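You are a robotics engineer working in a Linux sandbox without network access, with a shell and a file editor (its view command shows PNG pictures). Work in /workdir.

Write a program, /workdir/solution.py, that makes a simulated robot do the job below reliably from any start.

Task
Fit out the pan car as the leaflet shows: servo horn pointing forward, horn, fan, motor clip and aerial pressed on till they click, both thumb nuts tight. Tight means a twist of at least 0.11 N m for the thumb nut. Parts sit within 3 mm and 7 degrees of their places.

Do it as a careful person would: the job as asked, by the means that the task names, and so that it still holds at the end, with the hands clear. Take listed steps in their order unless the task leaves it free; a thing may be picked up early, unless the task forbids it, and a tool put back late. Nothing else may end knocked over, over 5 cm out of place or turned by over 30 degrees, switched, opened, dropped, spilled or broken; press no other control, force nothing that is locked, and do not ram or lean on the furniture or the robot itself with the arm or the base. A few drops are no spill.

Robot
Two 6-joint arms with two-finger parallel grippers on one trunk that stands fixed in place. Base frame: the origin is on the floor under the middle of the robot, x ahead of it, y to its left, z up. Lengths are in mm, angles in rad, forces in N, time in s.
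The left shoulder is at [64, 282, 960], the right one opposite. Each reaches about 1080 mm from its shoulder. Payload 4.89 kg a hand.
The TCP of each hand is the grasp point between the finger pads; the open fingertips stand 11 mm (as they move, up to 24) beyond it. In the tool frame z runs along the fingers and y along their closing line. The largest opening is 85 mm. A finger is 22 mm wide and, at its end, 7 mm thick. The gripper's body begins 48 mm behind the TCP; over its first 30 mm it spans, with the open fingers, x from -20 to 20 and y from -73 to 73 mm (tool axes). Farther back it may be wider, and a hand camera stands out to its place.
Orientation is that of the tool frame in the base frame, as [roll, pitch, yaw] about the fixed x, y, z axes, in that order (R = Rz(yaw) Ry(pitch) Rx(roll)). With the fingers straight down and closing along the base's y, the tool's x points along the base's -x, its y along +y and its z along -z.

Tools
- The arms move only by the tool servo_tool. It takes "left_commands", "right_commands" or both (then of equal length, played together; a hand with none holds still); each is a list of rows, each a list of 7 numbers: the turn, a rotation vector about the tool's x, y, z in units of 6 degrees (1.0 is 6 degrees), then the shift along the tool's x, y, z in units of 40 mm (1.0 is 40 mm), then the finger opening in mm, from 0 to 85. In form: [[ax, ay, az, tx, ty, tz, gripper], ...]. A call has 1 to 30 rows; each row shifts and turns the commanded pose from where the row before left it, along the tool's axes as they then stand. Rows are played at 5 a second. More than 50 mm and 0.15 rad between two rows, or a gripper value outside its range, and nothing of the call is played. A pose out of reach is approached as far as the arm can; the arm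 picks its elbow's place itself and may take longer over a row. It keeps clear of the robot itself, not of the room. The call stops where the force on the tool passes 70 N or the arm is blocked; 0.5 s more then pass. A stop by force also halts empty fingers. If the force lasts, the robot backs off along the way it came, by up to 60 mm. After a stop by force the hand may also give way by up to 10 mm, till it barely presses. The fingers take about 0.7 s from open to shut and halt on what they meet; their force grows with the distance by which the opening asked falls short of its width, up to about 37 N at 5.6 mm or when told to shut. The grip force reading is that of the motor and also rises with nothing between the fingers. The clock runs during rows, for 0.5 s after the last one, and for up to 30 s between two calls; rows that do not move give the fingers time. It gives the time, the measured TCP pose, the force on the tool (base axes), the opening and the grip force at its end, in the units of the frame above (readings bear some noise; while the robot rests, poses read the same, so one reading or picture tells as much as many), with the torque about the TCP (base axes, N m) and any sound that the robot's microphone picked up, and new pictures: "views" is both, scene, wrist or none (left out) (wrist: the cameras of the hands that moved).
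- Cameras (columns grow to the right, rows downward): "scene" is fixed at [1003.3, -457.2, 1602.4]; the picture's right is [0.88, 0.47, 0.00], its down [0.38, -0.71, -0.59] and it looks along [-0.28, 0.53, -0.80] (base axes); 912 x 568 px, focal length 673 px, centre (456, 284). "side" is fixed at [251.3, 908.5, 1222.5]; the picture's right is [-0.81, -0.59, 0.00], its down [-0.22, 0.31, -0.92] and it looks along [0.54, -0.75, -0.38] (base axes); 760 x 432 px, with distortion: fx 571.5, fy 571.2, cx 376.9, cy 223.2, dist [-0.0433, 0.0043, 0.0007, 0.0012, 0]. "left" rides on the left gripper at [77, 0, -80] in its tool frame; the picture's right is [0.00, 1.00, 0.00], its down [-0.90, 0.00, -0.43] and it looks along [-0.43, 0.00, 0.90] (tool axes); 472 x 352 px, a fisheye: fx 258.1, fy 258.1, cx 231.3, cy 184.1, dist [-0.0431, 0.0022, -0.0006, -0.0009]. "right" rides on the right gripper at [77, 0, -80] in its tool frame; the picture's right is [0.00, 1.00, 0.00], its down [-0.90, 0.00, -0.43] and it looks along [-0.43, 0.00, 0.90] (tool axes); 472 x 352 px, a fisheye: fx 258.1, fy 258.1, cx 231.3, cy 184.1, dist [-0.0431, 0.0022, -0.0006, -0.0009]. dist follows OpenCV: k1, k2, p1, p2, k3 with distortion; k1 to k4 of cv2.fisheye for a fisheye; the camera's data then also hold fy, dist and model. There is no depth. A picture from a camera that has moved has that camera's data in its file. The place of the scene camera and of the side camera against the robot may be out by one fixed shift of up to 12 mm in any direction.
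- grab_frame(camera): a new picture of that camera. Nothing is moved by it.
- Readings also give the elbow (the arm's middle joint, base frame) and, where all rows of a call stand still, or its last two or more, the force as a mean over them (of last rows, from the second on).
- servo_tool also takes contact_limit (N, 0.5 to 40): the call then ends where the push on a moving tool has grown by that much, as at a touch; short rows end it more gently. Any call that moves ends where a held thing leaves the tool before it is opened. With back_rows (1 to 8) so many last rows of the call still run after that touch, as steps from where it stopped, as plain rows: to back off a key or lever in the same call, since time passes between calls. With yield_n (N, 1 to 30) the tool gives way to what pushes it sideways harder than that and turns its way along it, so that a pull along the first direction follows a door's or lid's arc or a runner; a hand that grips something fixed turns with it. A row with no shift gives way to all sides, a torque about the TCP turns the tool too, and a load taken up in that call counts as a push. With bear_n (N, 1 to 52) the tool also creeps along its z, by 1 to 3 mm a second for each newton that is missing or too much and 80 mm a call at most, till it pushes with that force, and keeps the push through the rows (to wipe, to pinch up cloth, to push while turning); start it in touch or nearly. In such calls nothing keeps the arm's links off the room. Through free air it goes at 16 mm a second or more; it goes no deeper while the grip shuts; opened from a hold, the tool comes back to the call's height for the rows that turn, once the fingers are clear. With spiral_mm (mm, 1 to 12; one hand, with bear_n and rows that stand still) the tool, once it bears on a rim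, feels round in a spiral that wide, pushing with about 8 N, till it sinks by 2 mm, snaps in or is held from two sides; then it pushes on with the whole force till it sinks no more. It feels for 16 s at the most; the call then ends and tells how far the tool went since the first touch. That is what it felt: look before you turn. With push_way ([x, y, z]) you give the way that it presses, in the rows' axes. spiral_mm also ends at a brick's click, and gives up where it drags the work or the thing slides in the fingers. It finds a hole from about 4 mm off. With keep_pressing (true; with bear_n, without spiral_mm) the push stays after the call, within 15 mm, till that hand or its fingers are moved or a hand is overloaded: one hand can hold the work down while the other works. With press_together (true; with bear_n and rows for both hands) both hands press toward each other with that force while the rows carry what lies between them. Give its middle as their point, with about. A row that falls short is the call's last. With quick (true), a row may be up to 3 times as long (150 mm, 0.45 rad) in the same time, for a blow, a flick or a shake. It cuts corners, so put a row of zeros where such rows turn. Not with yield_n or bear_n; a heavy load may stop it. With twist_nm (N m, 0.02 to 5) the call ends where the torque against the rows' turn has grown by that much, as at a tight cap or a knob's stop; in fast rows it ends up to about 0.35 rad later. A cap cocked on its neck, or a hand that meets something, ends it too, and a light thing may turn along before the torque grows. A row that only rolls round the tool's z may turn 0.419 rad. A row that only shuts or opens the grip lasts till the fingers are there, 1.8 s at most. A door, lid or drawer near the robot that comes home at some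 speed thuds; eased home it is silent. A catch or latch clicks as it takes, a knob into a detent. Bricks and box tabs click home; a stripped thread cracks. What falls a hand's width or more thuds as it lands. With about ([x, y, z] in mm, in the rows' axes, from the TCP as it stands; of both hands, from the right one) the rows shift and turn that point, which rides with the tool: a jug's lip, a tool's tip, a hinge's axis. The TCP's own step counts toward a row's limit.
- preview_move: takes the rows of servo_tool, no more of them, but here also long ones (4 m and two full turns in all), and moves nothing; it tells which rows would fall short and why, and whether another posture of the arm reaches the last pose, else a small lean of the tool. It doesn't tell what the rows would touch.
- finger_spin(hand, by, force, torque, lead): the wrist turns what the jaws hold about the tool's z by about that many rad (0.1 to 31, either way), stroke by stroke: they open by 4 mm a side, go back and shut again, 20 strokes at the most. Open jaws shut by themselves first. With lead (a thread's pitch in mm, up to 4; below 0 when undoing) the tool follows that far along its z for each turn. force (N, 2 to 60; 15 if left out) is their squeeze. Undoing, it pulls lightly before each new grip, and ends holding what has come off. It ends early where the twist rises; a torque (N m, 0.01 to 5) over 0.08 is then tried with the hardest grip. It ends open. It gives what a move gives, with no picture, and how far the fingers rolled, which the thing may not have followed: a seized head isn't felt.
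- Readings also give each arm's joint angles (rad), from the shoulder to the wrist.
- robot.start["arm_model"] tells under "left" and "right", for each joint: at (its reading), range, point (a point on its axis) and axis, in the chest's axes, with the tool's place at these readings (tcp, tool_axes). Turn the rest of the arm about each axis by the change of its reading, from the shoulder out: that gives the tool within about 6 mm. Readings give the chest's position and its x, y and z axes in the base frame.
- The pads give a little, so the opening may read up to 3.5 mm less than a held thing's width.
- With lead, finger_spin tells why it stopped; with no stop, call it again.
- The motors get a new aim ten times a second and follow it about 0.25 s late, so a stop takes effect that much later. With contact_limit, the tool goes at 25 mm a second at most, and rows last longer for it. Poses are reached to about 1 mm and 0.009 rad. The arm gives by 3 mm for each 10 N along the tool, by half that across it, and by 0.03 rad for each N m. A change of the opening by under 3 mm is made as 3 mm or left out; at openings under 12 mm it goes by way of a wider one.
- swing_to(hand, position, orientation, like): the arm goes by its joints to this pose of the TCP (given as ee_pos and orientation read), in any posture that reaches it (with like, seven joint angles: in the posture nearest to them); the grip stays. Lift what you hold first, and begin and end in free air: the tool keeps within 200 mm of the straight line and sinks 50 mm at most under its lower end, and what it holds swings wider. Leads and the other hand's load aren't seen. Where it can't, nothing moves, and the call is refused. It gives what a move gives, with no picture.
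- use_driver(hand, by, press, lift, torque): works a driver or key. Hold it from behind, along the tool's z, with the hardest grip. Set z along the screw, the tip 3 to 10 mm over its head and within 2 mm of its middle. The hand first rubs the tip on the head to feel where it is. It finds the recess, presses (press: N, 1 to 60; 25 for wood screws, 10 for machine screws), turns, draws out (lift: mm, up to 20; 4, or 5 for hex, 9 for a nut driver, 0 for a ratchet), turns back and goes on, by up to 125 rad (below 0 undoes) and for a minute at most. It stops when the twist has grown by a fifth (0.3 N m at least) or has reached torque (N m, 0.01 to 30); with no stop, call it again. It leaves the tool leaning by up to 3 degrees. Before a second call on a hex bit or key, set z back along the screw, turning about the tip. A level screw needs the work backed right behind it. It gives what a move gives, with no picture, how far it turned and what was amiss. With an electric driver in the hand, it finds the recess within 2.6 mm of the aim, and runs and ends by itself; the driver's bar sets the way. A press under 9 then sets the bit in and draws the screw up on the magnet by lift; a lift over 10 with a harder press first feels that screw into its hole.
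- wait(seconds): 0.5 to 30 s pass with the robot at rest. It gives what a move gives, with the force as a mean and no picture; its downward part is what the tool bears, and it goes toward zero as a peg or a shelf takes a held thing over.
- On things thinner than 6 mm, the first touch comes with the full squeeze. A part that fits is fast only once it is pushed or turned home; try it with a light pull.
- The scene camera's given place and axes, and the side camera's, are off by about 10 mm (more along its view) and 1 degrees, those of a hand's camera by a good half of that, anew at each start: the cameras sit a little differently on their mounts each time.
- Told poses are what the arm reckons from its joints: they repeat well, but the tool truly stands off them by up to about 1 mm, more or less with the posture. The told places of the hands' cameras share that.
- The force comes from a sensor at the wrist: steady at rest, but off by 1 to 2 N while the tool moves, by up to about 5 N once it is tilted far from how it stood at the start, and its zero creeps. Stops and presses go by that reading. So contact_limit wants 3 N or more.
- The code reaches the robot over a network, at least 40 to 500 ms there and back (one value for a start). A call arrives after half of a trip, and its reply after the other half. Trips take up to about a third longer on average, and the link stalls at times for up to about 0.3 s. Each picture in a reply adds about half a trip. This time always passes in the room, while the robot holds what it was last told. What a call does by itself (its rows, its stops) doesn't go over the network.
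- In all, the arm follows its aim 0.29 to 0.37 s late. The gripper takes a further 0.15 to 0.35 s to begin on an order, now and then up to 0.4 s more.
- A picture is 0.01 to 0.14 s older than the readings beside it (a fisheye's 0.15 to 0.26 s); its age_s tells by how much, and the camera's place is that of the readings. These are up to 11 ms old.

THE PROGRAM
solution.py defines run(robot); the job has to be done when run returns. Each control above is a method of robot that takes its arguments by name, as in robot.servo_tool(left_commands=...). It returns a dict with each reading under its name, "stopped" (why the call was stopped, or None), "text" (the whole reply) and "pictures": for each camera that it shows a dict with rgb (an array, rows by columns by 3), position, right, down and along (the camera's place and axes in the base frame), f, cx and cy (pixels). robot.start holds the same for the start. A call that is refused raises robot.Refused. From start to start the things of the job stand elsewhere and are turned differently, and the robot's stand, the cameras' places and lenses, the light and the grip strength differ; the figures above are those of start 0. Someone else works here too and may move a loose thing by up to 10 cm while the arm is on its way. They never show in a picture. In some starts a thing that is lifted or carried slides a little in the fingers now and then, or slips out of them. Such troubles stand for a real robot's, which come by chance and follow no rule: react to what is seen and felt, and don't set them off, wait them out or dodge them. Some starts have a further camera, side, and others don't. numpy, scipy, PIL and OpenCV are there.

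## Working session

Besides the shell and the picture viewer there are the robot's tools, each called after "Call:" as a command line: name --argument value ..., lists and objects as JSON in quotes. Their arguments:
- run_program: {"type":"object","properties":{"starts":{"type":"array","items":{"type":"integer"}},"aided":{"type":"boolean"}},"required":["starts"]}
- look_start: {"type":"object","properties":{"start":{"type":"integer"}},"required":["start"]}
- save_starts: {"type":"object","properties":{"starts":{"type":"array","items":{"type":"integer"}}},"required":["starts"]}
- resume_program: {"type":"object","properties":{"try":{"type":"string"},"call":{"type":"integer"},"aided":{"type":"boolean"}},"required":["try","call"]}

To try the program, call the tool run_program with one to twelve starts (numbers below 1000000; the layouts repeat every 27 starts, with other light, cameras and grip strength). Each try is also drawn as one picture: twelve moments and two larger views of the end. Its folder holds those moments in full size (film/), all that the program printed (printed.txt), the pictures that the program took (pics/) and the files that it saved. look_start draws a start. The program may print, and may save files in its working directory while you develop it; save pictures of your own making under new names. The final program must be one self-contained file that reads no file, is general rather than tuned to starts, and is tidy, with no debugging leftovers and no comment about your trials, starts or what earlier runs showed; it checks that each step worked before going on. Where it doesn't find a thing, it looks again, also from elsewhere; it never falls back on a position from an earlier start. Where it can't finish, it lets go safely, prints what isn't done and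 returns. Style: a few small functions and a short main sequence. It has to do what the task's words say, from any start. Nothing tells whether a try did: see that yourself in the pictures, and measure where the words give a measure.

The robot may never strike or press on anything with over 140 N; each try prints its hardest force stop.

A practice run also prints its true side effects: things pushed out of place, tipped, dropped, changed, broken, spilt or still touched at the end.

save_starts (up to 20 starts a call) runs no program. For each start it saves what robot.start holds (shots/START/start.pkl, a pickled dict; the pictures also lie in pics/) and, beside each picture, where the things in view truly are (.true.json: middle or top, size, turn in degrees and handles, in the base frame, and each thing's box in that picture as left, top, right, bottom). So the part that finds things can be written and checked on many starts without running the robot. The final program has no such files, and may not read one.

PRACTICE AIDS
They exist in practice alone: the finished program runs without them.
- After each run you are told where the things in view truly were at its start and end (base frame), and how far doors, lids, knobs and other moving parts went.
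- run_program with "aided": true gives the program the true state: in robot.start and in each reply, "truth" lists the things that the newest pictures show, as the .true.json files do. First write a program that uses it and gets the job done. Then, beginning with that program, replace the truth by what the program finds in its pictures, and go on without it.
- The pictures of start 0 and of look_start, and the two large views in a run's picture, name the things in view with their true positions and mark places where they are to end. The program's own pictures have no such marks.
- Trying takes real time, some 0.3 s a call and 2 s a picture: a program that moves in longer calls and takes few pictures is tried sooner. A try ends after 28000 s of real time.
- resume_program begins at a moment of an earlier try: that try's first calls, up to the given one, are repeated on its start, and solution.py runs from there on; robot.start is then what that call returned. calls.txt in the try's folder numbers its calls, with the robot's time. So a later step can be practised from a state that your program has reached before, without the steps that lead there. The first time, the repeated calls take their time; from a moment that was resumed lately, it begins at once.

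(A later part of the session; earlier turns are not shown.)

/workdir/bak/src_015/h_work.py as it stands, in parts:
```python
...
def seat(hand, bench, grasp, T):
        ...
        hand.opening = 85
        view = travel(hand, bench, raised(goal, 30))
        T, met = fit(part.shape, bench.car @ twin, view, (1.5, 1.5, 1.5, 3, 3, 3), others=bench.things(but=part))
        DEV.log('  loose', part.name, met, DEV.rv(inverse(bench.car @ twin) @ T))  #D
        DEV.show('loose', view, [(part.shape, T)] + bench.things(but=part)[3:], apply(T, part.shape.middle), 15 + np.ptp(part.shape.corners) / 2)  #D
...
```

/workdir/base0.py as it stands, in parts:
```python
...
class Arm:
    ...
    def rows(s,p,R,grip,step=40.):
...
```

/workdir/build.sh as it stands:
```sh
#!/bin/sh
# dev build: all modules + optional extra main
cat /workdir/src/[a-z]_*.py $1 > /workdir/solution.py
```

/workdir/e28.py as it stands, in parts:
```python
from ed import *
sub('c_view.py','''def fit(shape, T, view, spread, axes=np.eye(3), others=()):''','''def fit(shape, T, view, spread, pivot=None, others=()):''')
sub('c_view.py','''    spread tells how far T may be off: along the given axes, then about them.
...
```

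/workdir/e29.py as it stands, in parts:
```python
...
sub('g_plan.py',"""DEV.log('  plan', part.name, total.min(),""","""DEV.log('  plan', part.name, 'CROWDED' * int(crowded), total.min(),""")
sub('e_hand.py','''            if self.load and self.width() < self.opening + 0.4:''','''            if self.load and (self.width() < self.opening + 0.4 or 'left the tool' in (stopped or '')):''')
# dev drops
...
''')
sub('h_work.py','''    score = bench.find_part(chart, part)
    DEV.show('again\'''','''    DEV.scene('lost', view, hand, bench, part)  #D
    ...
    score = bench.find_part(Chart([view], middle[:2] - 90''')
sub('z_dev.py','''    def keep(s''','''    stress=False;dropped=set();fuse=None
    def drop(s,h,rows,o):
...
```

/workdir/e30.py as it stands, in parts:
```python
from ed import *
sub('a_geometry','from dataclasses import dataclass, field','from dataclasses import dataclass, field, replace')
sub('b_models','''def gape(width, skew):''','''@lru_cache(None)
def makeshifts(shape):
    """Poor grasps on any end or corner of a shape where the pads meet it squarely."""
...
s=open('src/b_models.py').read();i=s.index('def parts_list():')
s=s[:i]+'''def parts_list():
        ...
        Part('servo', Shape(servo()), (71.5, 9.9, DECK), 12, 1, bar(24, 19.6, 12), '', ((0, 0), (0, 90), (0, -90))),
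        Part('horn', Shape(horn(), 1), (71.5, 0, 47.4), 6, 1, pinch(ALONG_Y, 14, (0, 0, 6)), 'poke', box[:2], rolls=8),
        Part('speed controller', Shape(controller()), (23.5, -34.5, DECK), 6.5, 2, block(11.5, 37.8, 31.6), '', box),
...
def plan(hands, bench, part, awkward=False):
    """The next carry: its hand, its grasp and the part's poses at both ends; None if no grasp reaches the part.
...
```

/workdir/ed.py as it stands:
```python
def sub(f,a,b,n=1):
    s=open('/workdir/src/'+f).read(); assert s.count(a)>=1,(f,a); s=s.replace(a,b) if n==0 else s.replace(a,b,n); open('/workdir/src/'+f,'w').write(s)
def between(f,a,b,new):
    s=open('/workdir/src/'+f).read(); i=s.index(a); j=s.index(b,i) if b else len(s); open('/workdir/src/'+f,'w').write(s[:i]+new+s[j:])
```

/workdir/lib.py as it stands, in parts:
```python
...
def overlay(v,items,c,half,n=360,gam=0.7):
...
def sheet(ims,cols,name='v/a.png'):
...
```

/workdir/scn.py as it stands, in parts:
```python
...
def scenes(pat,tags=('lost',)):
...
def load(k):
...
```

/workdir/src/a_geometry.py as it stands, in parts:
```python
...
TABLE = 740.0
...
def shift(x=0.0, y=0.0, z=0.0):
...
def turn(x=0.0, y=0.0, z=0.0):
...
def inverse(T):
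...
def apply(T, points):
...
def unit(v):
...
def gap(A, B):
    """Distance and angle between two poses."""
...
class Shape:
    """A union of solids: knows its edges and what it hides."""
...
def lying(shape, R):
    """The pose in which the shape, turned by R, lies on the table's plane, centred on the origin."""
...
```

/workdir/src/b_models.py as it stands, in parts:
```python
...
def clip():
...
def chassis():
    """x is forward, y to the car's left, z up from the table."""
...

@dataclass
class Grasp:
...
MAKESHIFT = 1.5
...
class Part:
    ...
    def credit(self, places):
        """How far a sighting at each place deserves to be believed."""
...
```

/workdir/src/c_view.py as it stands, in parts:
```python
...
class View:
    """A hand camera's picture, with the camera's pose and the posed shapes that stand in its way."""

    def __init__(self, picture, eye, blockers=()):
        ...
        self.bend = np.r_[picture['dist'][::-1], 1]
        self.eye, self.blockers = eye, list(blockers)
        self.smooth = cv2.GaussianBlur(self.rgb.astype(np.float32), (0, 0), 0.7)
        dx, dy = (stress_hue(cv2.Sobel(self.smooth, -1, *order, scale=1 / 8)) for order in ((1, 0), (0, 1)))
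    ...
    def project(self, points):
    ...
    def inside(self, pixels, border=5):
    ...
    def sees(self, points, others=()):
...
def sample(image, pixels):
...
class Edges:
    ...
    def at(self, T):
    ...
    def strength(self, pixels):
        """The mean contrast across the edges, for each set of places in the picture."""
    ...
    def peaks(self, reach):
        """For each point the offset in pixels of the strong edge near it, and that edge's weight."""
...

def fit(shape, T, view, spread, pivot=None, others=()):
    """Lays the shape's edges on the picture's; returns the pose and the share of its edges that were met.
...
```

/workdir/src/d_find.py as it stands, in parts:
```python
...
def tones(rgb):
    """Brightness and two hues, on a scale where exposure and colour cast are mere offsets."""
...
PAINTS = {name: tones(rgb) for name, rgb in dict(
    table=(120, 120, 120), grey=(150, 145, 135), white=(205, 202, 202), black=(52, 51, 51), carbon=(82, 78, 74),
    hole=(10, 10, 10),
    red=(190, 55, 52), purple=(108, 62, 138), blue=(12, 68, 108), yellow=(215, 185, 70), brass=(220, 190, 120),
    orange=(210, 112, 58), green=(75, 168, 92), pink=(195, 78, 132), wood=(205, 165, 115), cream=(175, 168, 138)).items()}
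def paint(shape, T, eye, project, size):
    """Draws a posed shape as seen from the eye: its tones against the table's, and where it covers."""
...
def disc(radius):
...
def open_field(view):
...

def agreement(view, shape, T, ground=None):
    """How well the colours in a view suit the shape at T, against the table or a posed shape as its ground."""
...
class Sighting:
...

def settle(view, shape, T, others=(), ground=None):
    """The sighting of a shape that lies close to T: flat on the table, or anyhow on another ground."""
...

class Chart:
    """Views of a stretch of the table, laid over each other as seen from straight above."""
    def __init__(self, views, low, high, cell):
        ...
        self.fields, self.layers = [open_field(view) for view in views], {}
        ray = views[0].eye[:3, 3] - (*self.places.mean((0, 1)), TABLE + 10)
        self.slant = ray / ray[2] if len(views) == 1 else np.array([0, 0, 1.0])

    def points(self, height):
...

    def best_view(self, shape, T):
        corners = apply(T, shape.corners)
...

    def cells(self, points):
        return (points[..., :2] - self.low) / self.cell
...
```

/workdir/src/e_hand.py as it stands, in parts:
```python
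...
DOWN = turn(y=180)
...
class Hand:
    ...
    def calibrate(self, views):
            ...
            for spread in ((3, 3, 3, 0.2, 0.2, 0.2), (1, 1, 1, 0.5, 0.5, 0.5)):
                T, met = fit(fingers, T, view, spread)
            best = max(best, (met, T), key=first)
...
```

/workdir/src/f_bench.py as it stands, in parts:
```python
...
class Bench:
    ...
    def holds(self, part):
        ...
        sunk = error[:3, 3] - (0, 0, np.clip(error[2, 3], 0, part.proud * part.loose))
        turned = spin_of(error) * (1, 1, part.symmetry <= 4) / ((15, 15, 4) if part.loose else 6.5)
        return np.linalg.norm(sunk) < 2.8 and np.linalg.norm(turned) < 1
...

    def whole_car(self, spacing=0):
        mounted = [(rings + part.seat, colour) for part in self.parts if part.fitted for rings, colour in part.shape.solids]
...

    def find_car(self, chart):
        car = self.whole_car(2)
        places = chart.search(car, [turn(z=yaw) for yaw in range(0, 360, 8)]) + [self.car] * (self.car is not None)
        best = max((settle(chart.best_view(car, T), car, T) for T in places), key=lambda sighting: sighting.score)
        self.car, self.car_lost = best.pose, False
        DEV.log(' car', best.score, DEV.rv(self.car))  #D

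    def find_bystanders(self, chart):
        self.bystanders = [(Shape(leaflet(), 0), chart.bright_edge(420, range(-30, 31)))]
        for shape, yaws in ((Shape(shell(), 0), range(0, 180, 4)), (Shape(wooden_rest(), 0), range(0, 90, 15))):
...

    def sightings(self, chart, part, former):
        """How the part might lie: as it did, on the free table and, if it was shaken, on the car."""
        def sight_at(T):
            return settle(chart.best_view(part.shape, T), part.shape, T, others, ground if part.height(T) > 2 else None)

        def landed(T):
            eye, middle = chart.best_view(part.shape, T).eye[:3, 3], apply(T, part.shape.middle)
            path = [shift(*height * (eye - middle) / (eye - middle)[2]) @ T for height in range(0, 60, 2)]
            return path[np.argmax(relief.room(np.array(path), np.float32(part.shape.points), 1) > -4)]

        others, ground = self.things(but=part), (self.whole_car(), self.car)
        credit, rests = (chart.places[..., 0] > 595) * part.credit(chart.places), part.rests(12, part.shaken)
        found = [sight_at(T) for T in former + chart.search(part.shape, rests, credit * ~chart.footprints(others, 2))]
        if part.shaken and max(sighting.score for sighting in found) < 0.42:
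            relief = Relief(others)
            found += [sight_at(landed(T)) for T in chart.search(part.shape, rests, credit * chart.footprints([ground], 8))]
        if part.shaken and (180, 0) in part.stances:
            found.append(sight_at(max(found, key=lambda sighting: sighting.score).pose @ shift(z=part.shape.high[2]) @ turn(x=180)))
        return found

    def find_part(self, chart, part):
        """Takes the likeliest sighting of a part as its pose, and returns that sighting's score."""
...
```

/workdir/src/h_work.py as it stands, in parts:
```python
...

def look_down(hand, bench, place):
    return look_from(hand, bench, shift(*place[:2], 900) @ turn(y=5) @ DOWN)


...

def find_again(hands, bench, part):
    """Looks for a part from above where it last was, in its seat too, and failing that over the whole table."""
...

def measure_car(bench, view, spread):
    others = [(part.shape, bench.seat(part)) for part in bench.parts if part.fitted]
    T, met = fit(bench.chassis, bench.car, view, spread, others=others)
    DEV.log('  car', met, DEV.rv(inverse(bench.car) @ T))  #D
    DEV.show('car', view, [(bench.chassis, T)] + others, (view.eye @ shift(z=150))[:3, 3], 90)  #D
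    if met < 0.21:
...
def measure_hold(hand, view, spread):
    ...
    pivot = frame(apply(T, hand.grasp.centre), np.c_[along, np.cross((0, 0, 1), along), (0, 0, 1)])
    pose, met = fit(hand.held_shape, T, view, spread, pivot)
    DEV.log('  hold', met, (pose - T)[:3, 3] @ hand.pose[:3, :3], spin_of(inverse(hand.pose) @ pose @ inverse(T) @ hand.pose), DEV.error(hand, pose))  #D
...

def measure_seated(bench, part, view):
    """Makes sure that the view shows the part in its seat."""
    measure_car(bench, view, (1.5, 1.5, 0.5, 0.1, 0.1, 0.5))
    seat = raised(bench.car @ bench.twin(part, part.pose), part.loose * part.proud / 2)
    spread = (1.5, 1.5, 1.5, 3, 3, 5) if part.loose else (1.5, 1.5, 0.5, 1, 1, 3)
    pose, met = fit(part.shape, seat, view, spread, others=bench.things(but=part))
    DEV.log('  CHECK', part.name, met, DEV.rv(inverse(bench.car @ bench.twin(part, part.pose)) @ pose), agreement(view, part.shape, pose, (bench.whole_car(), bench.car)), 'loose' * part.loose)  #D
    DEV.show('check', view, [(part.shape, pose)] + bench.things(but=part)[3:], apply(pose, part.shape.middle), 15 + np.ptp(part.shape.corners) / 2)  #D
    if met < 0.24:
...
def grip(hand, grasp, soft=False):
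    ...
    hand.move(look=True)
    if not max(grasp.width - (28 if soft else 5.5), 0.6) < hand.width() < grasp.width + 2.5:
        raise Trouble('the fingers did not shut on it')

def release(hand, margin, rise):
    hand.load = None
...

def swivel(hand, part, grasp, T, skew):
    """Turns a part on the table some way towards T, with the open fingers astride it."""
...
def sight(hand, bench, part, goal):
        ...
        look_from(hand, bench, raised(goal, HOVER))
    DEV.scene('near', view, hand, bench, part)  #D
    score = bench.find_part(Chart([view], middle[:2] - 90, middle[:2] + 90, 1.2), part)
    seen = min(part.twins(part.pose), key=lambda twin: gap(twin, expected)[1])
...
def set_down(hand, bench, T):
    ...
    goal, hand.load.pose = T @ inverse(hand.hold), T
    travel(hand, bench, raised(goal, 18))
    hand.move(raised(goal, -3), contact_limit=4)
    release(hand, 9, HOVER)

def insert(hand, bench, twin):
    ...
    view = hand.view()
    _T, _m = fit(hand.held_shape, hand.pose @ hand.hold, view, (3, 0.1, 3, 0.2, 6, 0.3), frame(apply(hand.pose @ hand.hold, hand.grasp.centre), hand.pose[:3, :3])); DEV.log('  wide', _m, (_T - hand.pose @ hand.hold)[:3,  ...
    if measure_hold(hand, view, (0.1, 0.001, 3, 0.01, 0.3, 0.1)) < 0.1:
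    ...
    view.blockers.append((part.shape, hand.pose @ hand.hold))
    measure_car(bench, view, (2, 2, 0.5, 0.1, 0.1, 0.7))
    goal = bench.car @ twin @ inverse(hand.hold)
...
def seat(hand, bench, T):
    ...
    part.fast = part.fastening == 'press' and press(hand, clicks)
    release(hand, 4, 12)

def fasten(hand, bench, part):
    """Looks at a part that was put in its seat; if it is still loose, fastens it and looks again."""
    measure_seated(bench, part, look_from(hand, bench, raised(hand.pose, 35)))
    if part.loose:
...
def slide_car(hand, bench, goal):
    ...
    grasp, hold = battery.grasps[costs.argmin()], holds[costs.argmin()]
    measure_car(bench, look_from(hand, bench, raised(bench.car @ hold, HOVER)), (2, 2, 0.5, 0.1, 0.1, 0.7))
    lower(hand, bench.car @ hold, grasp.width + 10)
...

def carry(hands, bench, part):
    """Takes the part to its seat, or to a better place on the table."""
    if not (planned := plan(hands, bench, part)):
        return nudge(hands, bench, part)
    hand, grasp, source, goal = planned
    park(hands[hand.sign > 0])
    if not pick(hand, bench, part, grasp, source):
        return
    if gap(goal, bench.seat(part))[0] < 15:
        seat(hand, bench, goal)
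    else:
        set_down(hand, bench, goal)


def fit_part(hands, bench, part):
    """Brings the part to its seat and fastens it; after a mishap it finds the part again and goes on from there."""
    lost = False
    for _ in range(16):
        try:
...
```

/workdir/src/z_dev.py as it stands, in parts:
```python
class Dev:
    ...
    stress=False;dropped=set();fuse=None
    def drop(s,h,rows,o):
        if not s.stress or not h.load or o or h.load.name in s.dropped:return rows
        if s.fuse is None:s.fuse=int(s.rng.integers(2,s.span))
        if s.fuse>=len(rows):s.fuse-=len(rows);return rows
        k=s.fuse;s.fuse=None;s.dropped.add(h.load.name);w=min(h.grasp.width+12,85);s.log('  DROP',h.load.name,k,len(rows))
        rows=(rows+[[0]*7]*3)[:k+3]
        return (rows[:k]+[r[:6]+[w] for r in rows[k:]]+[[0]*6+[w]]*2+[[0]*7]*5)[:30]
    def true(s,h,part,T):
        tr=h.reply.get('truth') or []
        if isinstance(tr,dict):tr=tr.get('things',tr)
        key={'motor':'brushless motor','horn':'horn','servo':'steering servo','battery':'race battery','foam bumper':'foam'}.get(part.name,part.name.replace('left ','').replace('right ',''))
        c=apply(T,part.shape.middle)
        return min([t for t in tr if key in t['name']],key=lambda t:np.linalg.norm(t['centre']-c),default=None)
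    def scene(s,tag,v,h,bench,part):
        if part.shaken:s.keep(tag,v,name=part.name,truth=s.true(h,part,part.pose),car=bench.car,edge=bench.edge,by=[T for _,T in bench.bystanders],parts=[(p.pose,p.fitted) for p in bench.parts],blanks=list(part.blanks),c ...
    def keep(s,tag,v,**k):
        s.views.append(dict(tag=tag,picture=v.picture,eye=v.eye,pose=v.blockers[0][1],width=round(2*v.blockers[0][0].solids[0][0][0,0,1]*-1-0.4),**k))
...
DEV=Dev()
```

```bash
cd /workdir && export OMP_NUM_THREADS=1 && sed -i "s/sub('a_geometry'/sub('a_geometry.py'/; s/sub('b_models'/sub('b_models.py'/; /class_end_marker/d" e30.py && python3 e30.py && cat > t30.py <<'EOF'
from t19 import *
import time
DEV.log=print
H,B=state('028_start32',0)
for p in B.parts:
    if len(sys.argv)>1 and not any(a in p.name for a in sys.argv[1:]):continue
    if 'right' in p.name:continue
    keep=p.pose;t=time.time();print(p.name,len(makeshifts(p.shape)),round(time.time()-t,1))
    spot=max(Relief(B.things(but=p)).free_spots((680,-250),(860,560),60),key=lambda s:-abs(s[1]))
    for st in p.stances[1:]:
        p.shaken=True;p.pose=shift(*spot,TABLE)@turn(z=25)@lying(p.shape,turn(*st));t=time.time()
        print(' ',st,end='');r=plan(H,B,p) or plan(H,B,p,True);print('     ',round(time.time()-t,1),'' if r else 'NONE')
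    p.pose=keep
EOF
timeout 550 python3 -u t30.py 2>&1 | cut -c1-160 | sed -E 's/(\.[0-9])[0-9]+/\1/g'
```

```text
transponder 1616 0.1
  (180, 0)  plan transponder  AWK 9.3 left tilts 59.9 30.0 w 18.0 c [0. 3. 0.] to [838. 542. 751.] 90
      2.2 
  (90, 0)  plan transponder   3.2 left tilts 49.9 40.0 w 17.8 c [0 0 9] to [838. 549. 740.] 0
      2.4 
  (0, 90)  plan transponder   11.4 left tilts 49.9 40.0 w 21.6 c [0 0 9] to [838. 549. 740.] 0
      2.5 
servo 1840 0.1
  (0, 90)  plan servo  AWK 9.8 left tilts 0.0 0.0 w 54.0 c [ 2.  0. 22.] to [823. 564. 750.] 90
      3.5 
  (0, -90)  plan servo  AWK 5.9 left tilts 45.0 45.0 w 54.0 c [ 5.  0. 23.] to [838. 549. 740.] 0
      3.3 
horn 1140 0.0
  (180, 0)      1.0 NONE
speed controller 1580 0.1
  (180, 0)  plan speed controller  AWK 8.6 left tilts 45.0 44.9 w 38.0 c [-0. -1. 11.] to [838. 537. 756.] 90
      2.2 
  (90, 0)  plan speed controller   3.0 left tilts 49.9 40.0 w 37.8 c [ 0.  0. 12.] to [838. 549. 740.] 0
      2.7 
  (0, 90)  plan speed controller   10.2 left tilts 29.9 29.9 w 31.6 c [ 0.  0. 12.] to [838. 537. 759.] 90
      2.6 
receiver 1688 0.1
  (180, 0)  plan receiver  AWK 8.9 left tilts 45.0 45.0 w 36.0 c [ 0. -1.  7.] to [828. 541. 752.] 90
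      2.1 
  (90, 0)  plan receiver   5.0 left tilts 29.9 29.9 w 35.6 c [ 0  0 11] to [811. 442. 752.] 90
      2.1 
  (0, 90)  plan receiver   4.9 left tilts 29.9 29.9 w 23.6 c [ 0  0 11] to [811. 442. 758.] 90
      2.3 
fan 1616 0.1
  (180, 0)  plan fan  AWK 9.4 right tilts 45.0 45.0 w 30.0 c [-6.  0. -1.] to [ 771. -155.  755.] 90
      1.9 
  (90, 0)  plan fan   3.2 right tilts 49.9 40.0 w 30 c [0 0 6] to [ 769. -118.  740.] 0
      1.3 
motor 1092 0.1
motor clip 1218 0.1
  (180, 0)  plan motor clip   10.1 left tilts 59.9 30.0 w 46.6 c [ 0. -3.  6.] to [849. 543. 747.] 90
      1.5 
  (90, 0)  plan motor clip   5.4 left tilts 30.0 59.9 w 46.6 c [ 0. -3.  6.] to [838. 549. 740.] 0
      1.5 
battery 1856 0.1
  (180, 0)  plan battery  AWK 8.7 right tilts 29.9 60.0 w 48.0 c [ 0.  0. 13.] to [ 742. -259.  788.] 90
      3.6 
  (90, 0)  plan battery   3.1 right tilts 49.9 40.0 w 46.6 c [ 0  0 17] to [725. 226. 740.] 0
      1.9 
  (0, 90)  plan battery  AWK 9.2 right tilts 30.0 59.9 w 26.0 c [-11.   6.  13.] to [ 742. -259.  788.] 90
      3.7 
strap 1544 0.1
  (180, 0)  plan strap  AWK 24.1 left tilts 15.0 15.0 w 16.0 c [0. 1. 4.] to [838. 549. 750.] 180
      1.2 
  (0, 90)  plan strap  AWK 19.4 left tilts 45.0 52.2 w 12.0 c [ -6. -29.   5.] to [838. 550. 799.] 60
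      1.2 
left thumb nut 1052 0.1
  (180, 0)  plan left thumb nut  AWK 9.4 left tilts 29.9 60.0 w 20.0 c [-0. -2.  5.] to [838. 556. 749.] 90
      4.4 
  (90, 0)  plan left thumb nut   3.3 left tilts 49.9 39.9 w 18.4 c [0 0 8] to [838. 549. 740.] 0
      4.2 
foam bumper 1452 0.1
brace 1584 0.1
  (0, 90)  plan brace  AWK 18.0 left tilts 45.0 52.2 w 10.0 c [-1.  1.  4.] to [711. 247. 774.] 60
      1.6 
aerial 1272 0.1
  (94, 0)  plan aerial   3.3 left tilts 53.9 39.9 w 3.6 c [ 0  0 22] to [838. 549. 740.] 0
      3.1 
```

```bash
cd /workdir && export OMP_NUM_THREADS=1 && cat > e31.py <<'EOF'
from ed import *
sub('b_models.py',"'poke', box[:2], rolls=8)","'poke', box[:3], rolls=8)")
# ---- views: several at once, with a backdrop
sub('c_view.py','''    """A hand camera's picture, with the camera's pose and the posed shapes that stand in its way."""''',
'''    """A hand camera's picture, the camera's pose, the posed shapes in its way and the tones expected behind them."""''')
sub('c_view.py','''        self.eye, self.blockers = eye, list(blockers)
''','''        self.eye, self.blockers, self.backdrop = eye, list(blockers), np.zeros(self.rgb.shape, np.float32)
''')
between('c_view.py','def fit(shape, T, view,',None,'''def fit(shape, T, views, spread, pivot=None, others=()):
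    """Lays the shape's edges on those in the views; returns the pose and the share of its edges that were met.

    spread tells how far T may be off: along the pivot's axes, then about them.
    """
    pivot, spread = shift(*apply(T, shape.middle)) if pivot is None else pivot, np.array(spread, float)

    def posed(x):
        return pivot @ shift(*(x * spread)[:3]) @ turn(*(x * spread)[3:]) @ inverse(pivot) @ T

    def linearise(x):
        for edges in (Edges(view, shape, posed(x), others) for view in views):
            yield edges, np.stack([(edges.at(posed(x + 0.01 * d)) - edges.pixels) / 0.01 for d in np.eye(6)])

    x = np.zeros(6)
    for scale in (1.3, 0.4):
        steps = scale * np.r_[np.zeros((1, 6)), np.random.default_rng(0).normal(size=(1500, 6))]
        merit = np.mean([edges.strength(edges.pixels + np.tensordot(steps, motion, 1)) for edges, motion in linearise(x)], 0)
        x = x + steps[np.argmax(merit - 0.001 * ((x + steps) ** 2).sum(1))]
    for reach in (3, 2, 2, 1.5):
        table = np.hstack([np.r_[(motion * edges.across).sum(-1), edges.peaks(reach)] for edges, motion in linearise(x)])
        slopes, (offsets, weights), step = table[:6], table[6:], np.zeros(6)
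        for _ in range(6):
            trust = weights / (1 + (4 * (offsets - step @ slopes) / reach) ** 2)
            step = np.linalg.solve((slopes * trust) @ slopes.T + np.eye(6), (slopes * trust) @ offsets - x)
        x = x + step
    return posed(x), trust.mean()
''')
between('d_find.py','def agreement(','@dataclass','''def expect(view, things):
    """Draws the known things on the view's backdrop."""
    for shape, T in things:
        image, cover = paint(shape, T, view.eye[:3, 3], view.project, view.rgb.shape[:2])
        view.backdrop[cover > 0] = image[cover > 0]


def agreement(view, shape, T):
    """How well the colours in a view suit the shape at T."""
    image, cover = paint(shape, T, view.eye[:3, 3], view.project, view.rgb.shape[:2])
    window = cv2.dilate(cover, disc(5)) * open_field(view) > 0
    if not cover[window].any():
        return 0
    drawn = cv2.blur(image - view.backdrop * cover[..., None], (2, 2))[window]
    seen = tones(view.smooth[window]) - view.backdrop[window]
    drawn, seen = drawn - drawn.mean(0), seen - seen.mean(0)
    return (drawn * seen).sum() / np.sqrt((drawn ** 2).sum() * ((seen ** 2).sum() + 0.1 * (drawn ** 2).sum()) + 1e-9)


def clues(view, shape):
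    """For each pixel, how much better the shape's colours explain it than the backdrop does."""
    def misfit(paints):
        return np.min([(((seen - tone) * np.float32([0.6, 1, 1])) ** 2).sum(-1) for tone in paints], 0).clip(0, 0.15)

    seen, field = tones(view.smooth), open_field(view)
    seen -= np.median((seen - view.backdrop)[field > 0], axis=0)
    known = misfit(np.roll(view.backdrop, step, (0, 1)) for step in itertools.product((-2, 0, 2), repeat=2))
    return field * (known - misfit(PAINTS[colour] - PAINTS['table'] for colour in {colour for _, colour in shape.solids}) - 0.01)


def silhouettes(view, shape, poses):
    """For each pose, the pixels that the shape covers."""
    pixels = np.int32(16 * view.project(shape.corners @ poses[:, :3, :3].swapaxes(1, 2) + poses[:, None, :3, 3]))
    for outlines in zip(*np.split(pixels, np.cumsum([2 * rings.shape[1] for rings, _ in shape.solids[:-1]], dtype=int), axis=1)):
        cover = np.zeros(view.rgb.shape[:2], np.uint8)
        for outline in outlines:
            cv2.fillConvexPoly(cover, cv2.convexHull(outline), 1, shift=4)
        yield cover


def tumbled(views, shape, places):
    """A few poses, turned anyhow, in which the shape covers what the backdrops don't explain; places are those to try."""
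    def merits(poses):
        return sum(np.array([cv2.mean(clue, cover)[0] * cv2.countNonZero(cover) for cover in silhouettes(view, shape, poses)])
                   for view, clue in zip(views, maps))

    def stirred(poses, scale):
        moved, turns = poses.copy(), Rotation.from_rotvec(chance.normal(0, 0.6 * scale, (len(poses), 3))).as_matrix()
        moved[:, :3, :3] = turns @ poses[:, :3, :3]
        moved[:, :3, 3] += (poses - moved)[:, :3, :3] @ shape.middle + chance.normal(0, 7 * scale, (len(poses), 3))
        return moved

    maps, chance = [clues(view, shape) for view in views], np.random.default_rng(0)
    for _ in range(3):
        odds = np.min([sample(cv2.blur(clue, (5, 5)), view.project(places)) for view, clue in zip(views, maps)], 0).ravel()
        seeds = places.reshape(-1, 3)[chance.choice(np.argsort(-odds)[:300], 1200)]
        poses = np.array([shift(*seed) @ turn(*chance.normal(0, 200, 3)) @ shift(*-shape.middle) for seed in seeds])
        for scale in np.geomspace(1, 0.07, 12):
            best = poses[np.argsort(-merits(poses))[:20]]
            poses = np.r_[best, stirred(np.repeat(best, 12, axis=0), scale)]
        for view, clue in zip(views, maps):
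            clue[cv2.dilate(next(silhouettes(view, shape, best)), disc(4)) > 0] = -0.01
        yield best[0]


''')
between('d_find.py','def settle(','class Chart','''def settle(views, shape, T, others=(), free=False):
    """The sighting of a shape that lies close to T; unless it is free, its height and lean stay as they are."""
    swing, sightings = min(6, 300 / np.linalg.norm(shape.high - shape.middle)), [Sighting(T)]
    for play in (2.5, 0.8):
        spread = np.array((play, play, play, swing, swing, swing) if free else (play, play, 0.01, 0.01, 0.01, swing))
        with suppress(Trouble):
            pose, _ = fit(shape, T, views, spread, others=others)
            pose, met = fit(shape, pose, views, np.minimum(spread, (0.8, 0.8, 1, 3, 3, swing / 3)), others=others)
            suits = np.mean([max(agreement(view, shape, pose), 0) * view.sees(apply(pose, shape.points)).mean() for view in views])
            count = np.mean([len(Edges(view, shape, pose, others).points) for view in views])
            sightings.append(Sighting(pose, np.sqrt(met * suits), (met - 0.2) * count))
    return max(sightings, key=lambda sighting: sighting.score)


''')
sub('d_find.py','''        ray = views[0].eye[:3, 3] - (*self.places.mean((0, 1)), TABLE + 10)
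        self.slant = ray / ray[2] if len(views) == 1 else np.array([0, 0, 1.0])
''','''        ray = np.mean([view.eye[:3, 3] for view in views], 0) - (*self.places.mean((0, 1)), TABLE + 10)
        self.slant = ray / ray[2] if len(views) <= 2 else np.array([0, 0, 1.0])
''')
between('d_find.py','    def best_view(','    def cells(','''    def witnesses(self, shape, T, others=()):
        """The view that shows a shape best; of a pair, both unless it is hidden in one."""
        corners = apply(T, shape.corners)
        if len(self.views) == 2:
            return [view for view in self.views if view.sees(corners, others).mean() > 0.25] or self.views
        return [max(self.views, key=lambda view: view.sees(corners).mean() / np.linalg.norm(view.eye[:3, 3] - corners.mean(0)))]

''')
sub('e_hand.py','fit(fingers, T, view, spread)','fit(fingers, T, [view], spread)')
sub('f_bench.py','settle(chart.best_view(car, T), car, T)','settle(chart.witnesses(car, T), car, T)')
between('f_bench.py','    def whole_car(','    def find_bystanders','''    def find_car(self, chart):
        mounted = [(rings + part.seat, colour) for part in self.parts if part.fitted for rings, colour in part.shape.solids]
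        car = Shape(self.chassis.solids + mounted, 2)
        places = chart.search(car, [turn(z=yaw) for yaw in range(0, 360, 8)]) + [self.car] * (self.car is not None)
        best = max((settle(chart.witnesses(car, T), car, T) for T in places), key=lambda sighting: sighting.score)
        self.car, self.car_lost = best.pose, False
        DEV.log(' car', best.score, DEV.rv(self.car))  #D

''')
between('f_bench.py','    def sightings(','    def find_part','''    def sightings(self, chart, part, former):
        """How the part might lie: as it did, flat on the free table or, if it was shaken and a pair of views shows it, anyhow."""
        def sight_at(T, free=False):
            return settle(chart.witnesses(part.shape, T, others), part.shape, T, others, free)

        others, stances = self.things(but=part), part.shaken and len(chart.views) > 1
        allowed = (chart.places[..., 0] > 595) * part.credit(chart.places) * ~chart.footprints(others, 2)
        rests = part.rests(12, stances)
        found = [sight_at(T) for T in former + (chart.search(part.shape, rests, allowed) if stances or not part.shaken else [])]
        if stances and (180, 0) in part.stances:
            found.append(sight_at(max(found, key=lambda sighting: sighting.score).pose @ shift(z=part.shape.high[2]) @ turn(x=180)))
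        if stances and len(chart.views) == 2:
            places = np.concatenate([chart.points(height)[::2, ::2] for height in range(5, 70, 6)])
            for sighting in (sight_at(T, free=True) for T in tumbled(chart.views, part.shape, places)):
                found.append(Sighting(sighting.pose, 0.9 * sighting.score, 0.8 * sighting.proof - 8))
        return found

''')
sub('h_work.py','''def look_down(hand, bench, place):
    return look_from(hand, bench, shift(*place[:2], 900) @ turn(y=5) @ DOWN)
''','''def look_down(hand, bench, place, aside=0):
    return look_from(hand, bench, shift(place[0], place[1] + aside, 900) @ turn(y=5) @ DOWN)
''')
between('h_work.py','def find_again(','def measure_car','''def look_round(hands, bench, part, place):
    """Looks for a part near a place and in its seat, from two sides; returns whether it and its neighbours were found."""
    hand = min(hands, key=lambda hand: np.linalg.norm(hand.base[:2] - place) + 60 * (hand.sign < 0))
    park(hands[hand.sign > 0])
    views = [look_down(hand, bench, place, aside * hand.sign) for aside in (-40, 60)]
    DEV.scene('lost', views, hand, bench, part, place)  #D
    if np.linalg.norm(place - bench.seat(part)[:2, 3]) < 40:
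        with suppress(Trouble):
            measure_seated(bench, part, views)
            return True
    for view in views:
        expect(view, bench.things(but=part))
    chart, former = Chart(views, place - 150, place + 150, 1.6), part.pose
    score = bench.find_part(chart, part)
    DEV.log('  again', score, DEV.error(hand, part.pose, part))  #D
    DEV.show('again', views[1], [(part.shape, part.pose)], part.middle(), 30 + np.ptp(part.shape.corners) / 2)  #D
    if score < 0.38:
        part.pose = former
        return False
    for view in views:
        view.backdrop[:] = 0
    neighbours = [other for other in bench.parts if not other.fitted and 0 < np.linalg.norm(other.middle()[:2] - place) < 90]
    return all(bench.find_part(Chart(views[1:], place - 150, place + 150, 1.6), other) > FOUND for other in neighbours if other is not part)


def find_again(hands, bench, part):
    """Looks for a part where it last was, then on the car if it may have fallen there, and then over the whole table."""
    if bench.car_lost:
        park(hands[0])
        survey(hands, bench)
    middle = part.middle()[:2]
    ends = [end for end in apply(bench.car, [(-90, 0, 0), (90, 0, 0)])[:, :2] if 60 < np.linalg.norm(end - middle) < 300]
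    if not any(look_round(hands, bench, part, place) for place in [middle] + ends * part.shaken):
        part.blanks.append(middle)
        survey(hands, bench)


''')
sub('h_work.py','def measure_car(bench, view, spread):','def measure_car(bench, views, spread):')
sub('h_work.py','fit(bench.chassis, bench.car, view, spread, others=others)','fit(bench.chassis, bench.car, views, spread, others=others)')
sub('h_work.py',"DEV.show('car', view, [(bench.chassis, T)] + others, (view.eye @ shift(z=150))[:3, 3], 90)","DEV.show('car', views[0], [(bench.chassis, T)] + others, (views[0].eye @ shift(z=150))[:3, 3], 90)")
sub('h_work.py','fit(hand.held_shape, T, view, spread, pivot)','fit(hand.held_shape, T, [view], spread, pivot)')
sub('h_work.py','''def measure_seated(bench, part, view):
    """Makes sure that the view shows the part in its seat."""
    measure_car(bench, view,''','''def measure_seated(bench, part, views):
    """Makes sure that the views show the part in its seat."""
    measure_car(bench, views,''')
sub('h_work.py','fit(part.shape, seat, view, spread,','fit(part.shape, seat, views, spread,')
sub('h_work.py',"agreement(view, part.shape, pose, (bench.whole_car(), bench.car)), ","")
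sub('h_work.py',"DEV.show('check', view,","DEV.show('check', views[0],")
sub('h_work.py','''    DEV.scene('near', view, hand, bench, part)  #D
''','''    DEV.scene('near', [view], hand, bench, part, middle)  #D
    if part.shaken:
        expect(view, bench.things(but=part))
''')
sub('h_work.py',"    _T, _m = fit(hand.held_shape, hand.pose @ hand.hold, view,","    _T, _m = fit(hand.held_shape, hand.pose @ hand.hold, [view],")
sub('h_work.py','measure_car(bench, view, (2, 2, 0.5, 0.1, 0.1, 0.7))','measure_car(bench, [view], (2, 2, 0.5, 0.1, 0.1, 0.7))')
sub('h_work.py','measure_seated(bench, part, look_from(hand, bench, raised(hand.pose, 35)))','measure_seated(bench, part, [look_from(hand, bench, raised(hand.pose, 35))])',0)
sub('h_work.py','measure_car(bench, look_from(hand, bench, raised(bench.car @ hold, HOVER)),','measure_car(bench, [look_from(hand, bench, raised(bench.car @ hold, HOVER))],')
sub('h_work.py','        measure_car(bench, view, spread)','        measure_car(bench, [view], spread)')
sub('h_work.py','''    if not max(grasp.width - (28 if soft else 5.5), 0.6) < hand.width() < grasp.width + 2.5:''',
'''    less, more = (28, 5) if soft or grasp.cost > MAKESHIFT else (5.5, 2.5)
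    if not max(grasp.width - less, 0.6) < hand.width() < grasp.width + more:''')
between('h_work.py','def release(','def swivel','''def release(hand, margin, back, rise):
    hand.load = None
    hand.set_opening(max(hand.grasp.width + margin, 12))
    clear = hand.pose @ shift(z=-back)
    hand.move(clear, hand.drawn_in(raised(clear, rise)))


''')
sub('h_work.py','''    travel(hand, bench, raised(goal, 18))
    hand.move(raised(goal, -3), contact_limit=4)
    release(hand, 9, HOVER)''','''    travel(hand, bench, raised(goal, 30))
    hand.move(raised(goal, -10), contact_limit=4)
    release(hand, 9, *((25, HOVER - 15) if abs(goal[2, 1]) > 0.3 else (0, HOVER)))''')
sub('h_work.py','release(hand, 4, 12)','release(hand, 4, 0, 12)')
sub('h_work.py','release(hand, 9, HOVER)','release(hand, 9, 0, HOVER)')
between('h_work.py','def carry(','def fit_part','''def carry(hands, bench, part):
    """Takes the part to its seat, or to a better place on the table."""
    if not (planned := plan(hands, bench, part) or part.shaken and plan(hands, bench, part, awkward=True)):
        return nudge(hands, bench, part)
    hand, grasp, source, goal = planned
    park(hands[hand.sign > 0])
    if not pick(hand, bench, part, grasp, source):
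        return
    if gap(goal, bench.seat(part))[0] < 15:
        return seat(hand, bench, goal)
    set_down(hand, bench, goal)
    if part.shaken:
        find_again(hands, bench, part)


''')
sub('h_work.py','for _ in range(16):','for _ in range(24):')
sub('f_bench.py','((15, 15, 4) if part.loose else 6.5)','((15, 15, 3.3) if part.loose else 6.5)')
between('z_dev.py','    def scene(','    def keep(','''    def scene(s,tag,vs,h,bench,part,place):
        if part.shaken:s.keep(tag,vs[0],more=[dict(picture=v.picture,eye=v.eye,pose=v.blockers[0][1]) for v in vs[1:]],place=place[:2],name=part.name,truth=s.true(h,part,part.pose),car=bench.car,edge=bench.edge,by=[T for _,T in bench.bystanders],parts=[(p.pose,p.fitted) for p in bench.parts],blanks=list(part.blanks),call=s.calls)
''')
between('z_dev.py','    def drop(','    def true(','''    def drop(s,h,rows,o):
        s.fired=False
        if not s.stress or not h.load or o or h.load.name in s.dropped:return rows
        T,ok=h.measured(),[]
        for r in rows:
            T=T@shift(*np.array(r[3:6])*40)@turn(*np.array(r[:3])*6);p=apply(inverse(s.bench.car),apply(T@h.hold,h.load.shape.middle))
            ok.append(abs(p[0])<180 and abs(p[1])<100 or not s.over)
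        if s.fuse is None:s.fuse=int(s.rng.integers(0,s.span))
        if s.fuse>=sum(ok):s.fuse-=sum(ok);return rows
        k=int(np.flatnonzero(ok)[s.fuse]);s.fuse=None;s.dropped.add(h.load.name);w=min(h.grasp.width+10,85);s.log('  DROP',h.load.name,k,len(rows));s.fired=True
        k=max(k-2,0);rows=(rows+[[0]*7]*3)[:k+3];h.opening=w
        return (rows[:k]+[r[:6]+[w] for r in rows[k:]]+[[0]*6+[w]]*2)[:30]
''')
EOF
python3 e31.py && cat > m3.py <<'EOF'


def screw(hand, bench, part):
    return True

def run(robot):
    import traceback
    hands, bench = [Hand(robot, 'left'), Hand(robot, 'right')], Bench()
    DEV.stress=True;DEV.rng=np.random.default_rng(int(robot.start['pictures']['left']['rgb'].sum()));DEV.span=8;DEV.most=5;DEV.over=True;DEV.bench=bench
    needs={'horn':'servo','fan':'speed controller','motor clip':'motor','strap':'battery','left thumb nut':'strap','right thumb nut':'strap','brace':'foam bumper'}
    survey(hands, bench);by={p.name:p for p in bench.parts};import builtins;say=builtins.print;builtins.print=lambda *a,**k:say(*a,**k) if k else None
    for part in bench.parts:
        if part.name in needs and not by[needs[part.name]].fitted:continue
        DEV.log('==', part.name); DEV.state(hands, bench); DEV.troubles=0;DEV.fuse=None
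        try:
            if 'nut' in part.name:
                part.seat=part.seat[:2]+(41,)
            fit_part(hands, bench, part)
        except Trouble as t:
            say('FAILED',part.name,t);DEV.log('FAILED',part.name);let_go(hands,bench)
        except Exception:
            say(traceback.format_exc()[-300:]); DEV.log(traceback.format_exc());break
    DEV.log('== END');DEV.dump()
EOF
cat > t31.py <<'EOF'
from scn import *
DEV.log=print
S=scenes('029',('lost','near'))
ims=[]
for st,name in (('41','servo'),('41','aerial'),('40','horn'),('41','transponder'),('40','speed controller'),('41','motor clip')):
    ks=[k for k in S if k['run'].endswith(st) and k['name']==name and k['truth']]
    k0=[k for k in ks if k['tag']=='lost'][-1]
    c=np.array(k0['truth']['centre']);same=[k for k in ks if np.linalg.norm(k['truth']['centre']-c)<2]
    k1=max(same,key=lambda k:np.linalg.norm(unit(k['eye'][:3,3]-c)-unit(k0['eye'][:3,3]-c))*load(k)[2].inside(load(k)[2].project(c*1.),30))
    B,p,v=load(k0);vs=[v,load(k1)[2]];print(st,name,c,k0['truth'].get('tilt'),'base',np.linalg.norm(unit(k1['eye'][:3,3]-c)-unit(k0['eye'][:3,3]-c)).round(2))
    for v in vs:expect(v,B.things(but=p))
    t=time.time();p.blanks=[];B.find_part(Chart(vs,c[:2]-150,c[:2]+150,1.6),p);print('   ',p.middle()-c,np.degrees(np.arccos(p.pose[2,2])).round(),round(time.time()-t,1))
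    ims+=[overlay(v,[(p.shape,p.pose)],c,55,200,0.6) for v in vs]
    cl=clues(vs[0],p.shape);ims.append(cv2.resize(cv2.applyColorMap(np.uint8(np.clip(128+cl*850,0,255)),cv2.COLORMAP_JET),(268,200))[:,34:234])
sheet(ims,6)
EOF
python3 t31.py 2>&1 | cut -c1-250
```

```text
41 servo [729. 284. 761.] 0 base 0.12
 find servo [0.53 0.54 0.43 0.48 0.31 0.  ] [ 1.  1.  1.  1.  1. -1.] [50. 51. 23. 34.  2. -8.] [729.21 283.67 740.    -0.    -0.    93.98]
    [ 0.21 -0.33  0.5 ] 0.0 6.1
41 aerial [721. 459. 761.] 70 base 0.99
 find aerial [0.24 0.24 0.23 0.09 0.21 0.15] [ 1.  1. -0.  0. -1. -0.] [ -5.  -7.  -5. -20.  -5.  -5.] [708.81 486.75 740.     0.     0.    12.07]
    [-12.19  27.75  21.5 ] 0.0 4.4
40 horn [886. 360. 764.] 107 base 0.93
 find horn [0.2  0.16 0.14 0.16 0.12 0.15 0.24 0.09 0.   0.4 ] [ 1. -1. -1.  0. -0.  0. -1.  1. -0. -0.] [ -4. -15. -12. -16. -21. -10.  -2. -22.  -8.   3.] [885.08 361.82 777.48  37.25  83.73   6.83]
    [4.58 4.15 5.88] 92.0 6.0
41 transponder [825. 338. 760.] 90 base 0.18
 find transponder [0.67 0.19 0.21 0.21 0.23 0.35 0.66 0.66 0.14 0.06] [ 0. -1.  0.  0. -1. -0. -0.  0.  1.  0.] [ 36.   2.  -1.  -1.  -6.  13.  30.  41.  -8. -22.] [820.53 338.07 759.74 -59.07  54.89 -77.4 ]
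    [2.05 0.24 1.69] 73.0 4.5
40 speed controller [714. 248. 756.] 90 base 0.45
 find speed controller [0.47 0.47 0.36 0.31 0.26 0.25 0.36 0.   0.   0.  ] [-0. -0.  0. -0. -0.  1.  0. -0. -1. -0.] [ 53.  53.  29.   1. -12. -17.  29.  -8.  -8.  -8.] [702.48 247.98 755.8  -70.1   68.   -68.  ]
    [ 0.17  0.34 -0.2 ] 90.0 7.7
41 motor clip [ 701. -105.  752.] 171 base 1.13
 find motor clip [0.   0.37 0.27 0.22 0.4  0.2  0.59 0.   0.   0.59] [ 1.  1. -1. -0.  1. -0. -1.  1.  0. -1.] [  0.  -0. -11.  -8.   8. -14.  44.  -8.  -8.  42.] [ 702.57 -106.61  765.1  -169.51   60.55   -0.  ]
    [ 1.57 -1.61  0.55] 180.0 4.7
```

View /workdir/v/a.png

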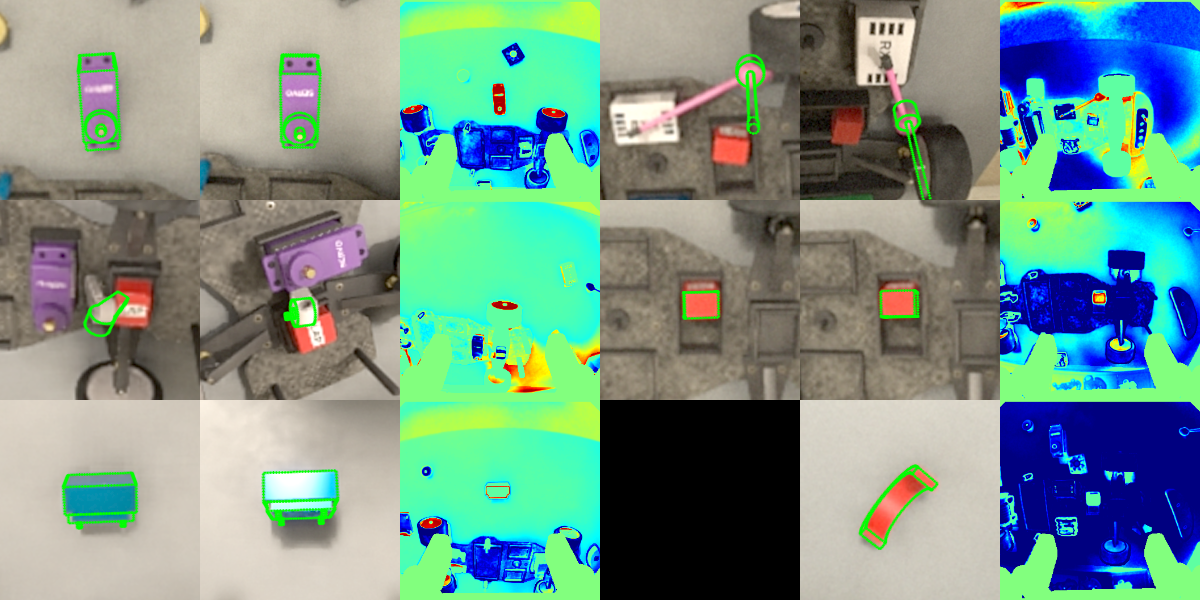

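```bash
cd /workdir && export OMP_NUM_THREADS=1 && cat > e32.py <<'EOF'
from ed import *
between('d_find.py','def clues(','def silhouettes(','''def clues(view, shape):
    """For each pixel, how clearly it departs from the backdrop towards one of the shape's colours."""
    def pull(backdrop, colour):
        change, aim = (seen - backdrop) * weights, (PAINTS[colour] - PAINTS['table'] - backdrop) * weights
        full = np.linalg.norm(aim, axis=-1) + 1e-6
        along = (change * aim).sum(-1) / full
        return np.minimum(along, full) - 0.4 * full - 0.7 * np.sqrt(abs((change ** 2).sum(-1) - along ** 2))

    seen, field, weights = tones(view.smooth), open_field(view), np.ones(view.rgb.shape, np.float32)
    seen -= np.median((seen - view.backdrop)[field > 0], axis=0)
    shade = cv2.medianBlur(cv2.resize((seen - view.backdrop)[..., 0] * field, None, fx=1 / 16, fy=1 / 16), 5)
    seen[..., 0] -= cv2.resize(shade, field.shape[::-1])
    weights[..., 0] = 0.6 * (cv2.blur(view.backdrop[..., 0], (7, 7)) > -0.4)
    backdrops = [np.roll(view.backdrop, step, (0, 1)) for step in ((0, 0), (2, 2), (2, -2), (-2, 2), (-2, -2))]
    pulls = [np.min([pull(backdrop, colour) for backdrop in backdrops], 0) for colour in {colour for _, colour in shape.solids}]
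    return field * (np.max(pulls, 0) - 0.01).clip(-0.15, 0.15)


''')
EOF
python3 e32.py; python3 t31.py 2>&1 | grep -v find | cut -c1-250
```

```text
41 servo [729. 284. 761.] 0 base 0.12
    [ 0.21 -0.33  0.5 ] 0.0 5.1
41 aerial [721. 459. 761.] 70 base 0.99
    [-12.19  27.75  21.5 ] 0.0 3.6
40 horn [886. 360. 764.] 107 base 0.93
    [-101.56   15.19   21.72] 30.0 4.5
41 transponder [825. 338. 760.] 90 base 0.18
    [ 1.74 -0.69  2.63] 74.0 3.4
40 speed controller [714. 248. 756.] 90 base 0.45
    [ 0.17  0.34 -0.2 ] 90.0 5.1
41 motor clip [ 701. -105.  752.] 171 base 1.13
    [ 1.57 -1.61  0.55] 180.0 3.6
```

View /workdir/v/a.png

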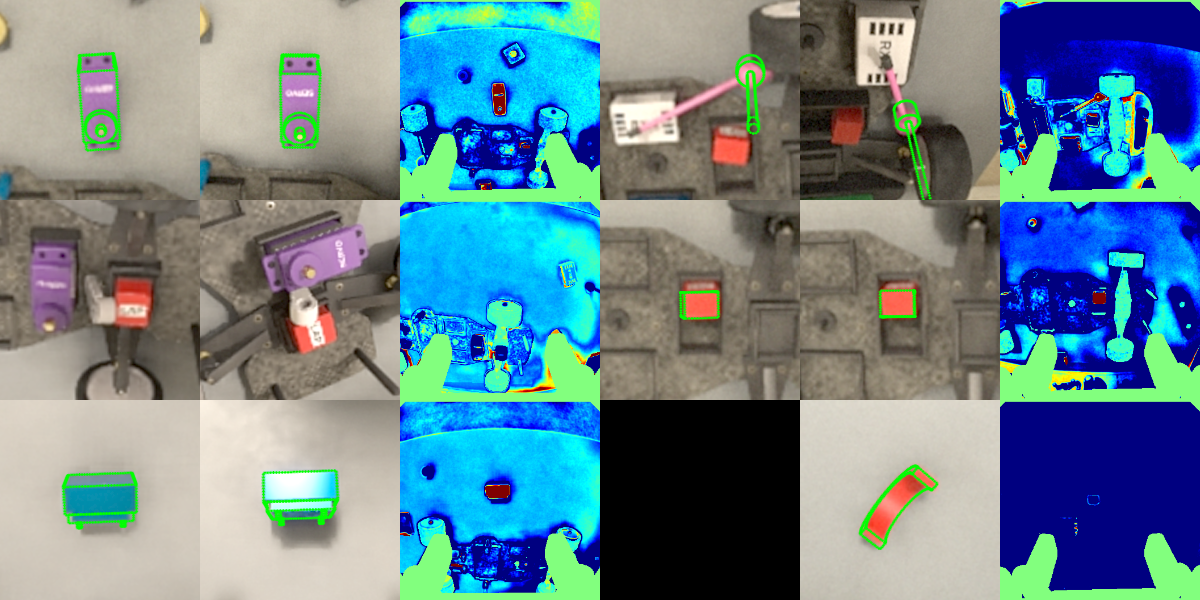

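```bash
cd /workdir && ./build.sh m3.py; cat drops.py
```

```text
import glob,re,sys,numpy as np,pickle
for pat in sys.argv[1:]:
  for d in sorted(glob.glob(f'runs/{pat}*')):
    secs=open(d+'/dev.txt').read().split('\n== ')[1:]
    print(d[5:])
    for s in secs:
        L=s.split('\n');name=L[0]
        if 'DROP' not in s:continue
        ag=[l for l in L if l.startswith('  again')][:1]
        tr=[l.split(name)[-1].strip().replace('it ','').replace('the fingers ','')[:14] for l in L if 'TROUBLE' in l][1:]
        m=re.search(r'again ([\d.]+) truth off \(tool\) \[(.*)\] tilt (\S+)',ag[0]) if ag else None
        print('  %-8s'%name[:8],'FAIL' if 'FAILED' in s else 'ok  ','CR' if 'CROWDED' in s else '  ',('s%s off %.0f tilt %s'%(m[1],np.linalg.norm([float(x) for x in m[2].split()]),m[3]) if m else ag),'|'.join(tr))
```

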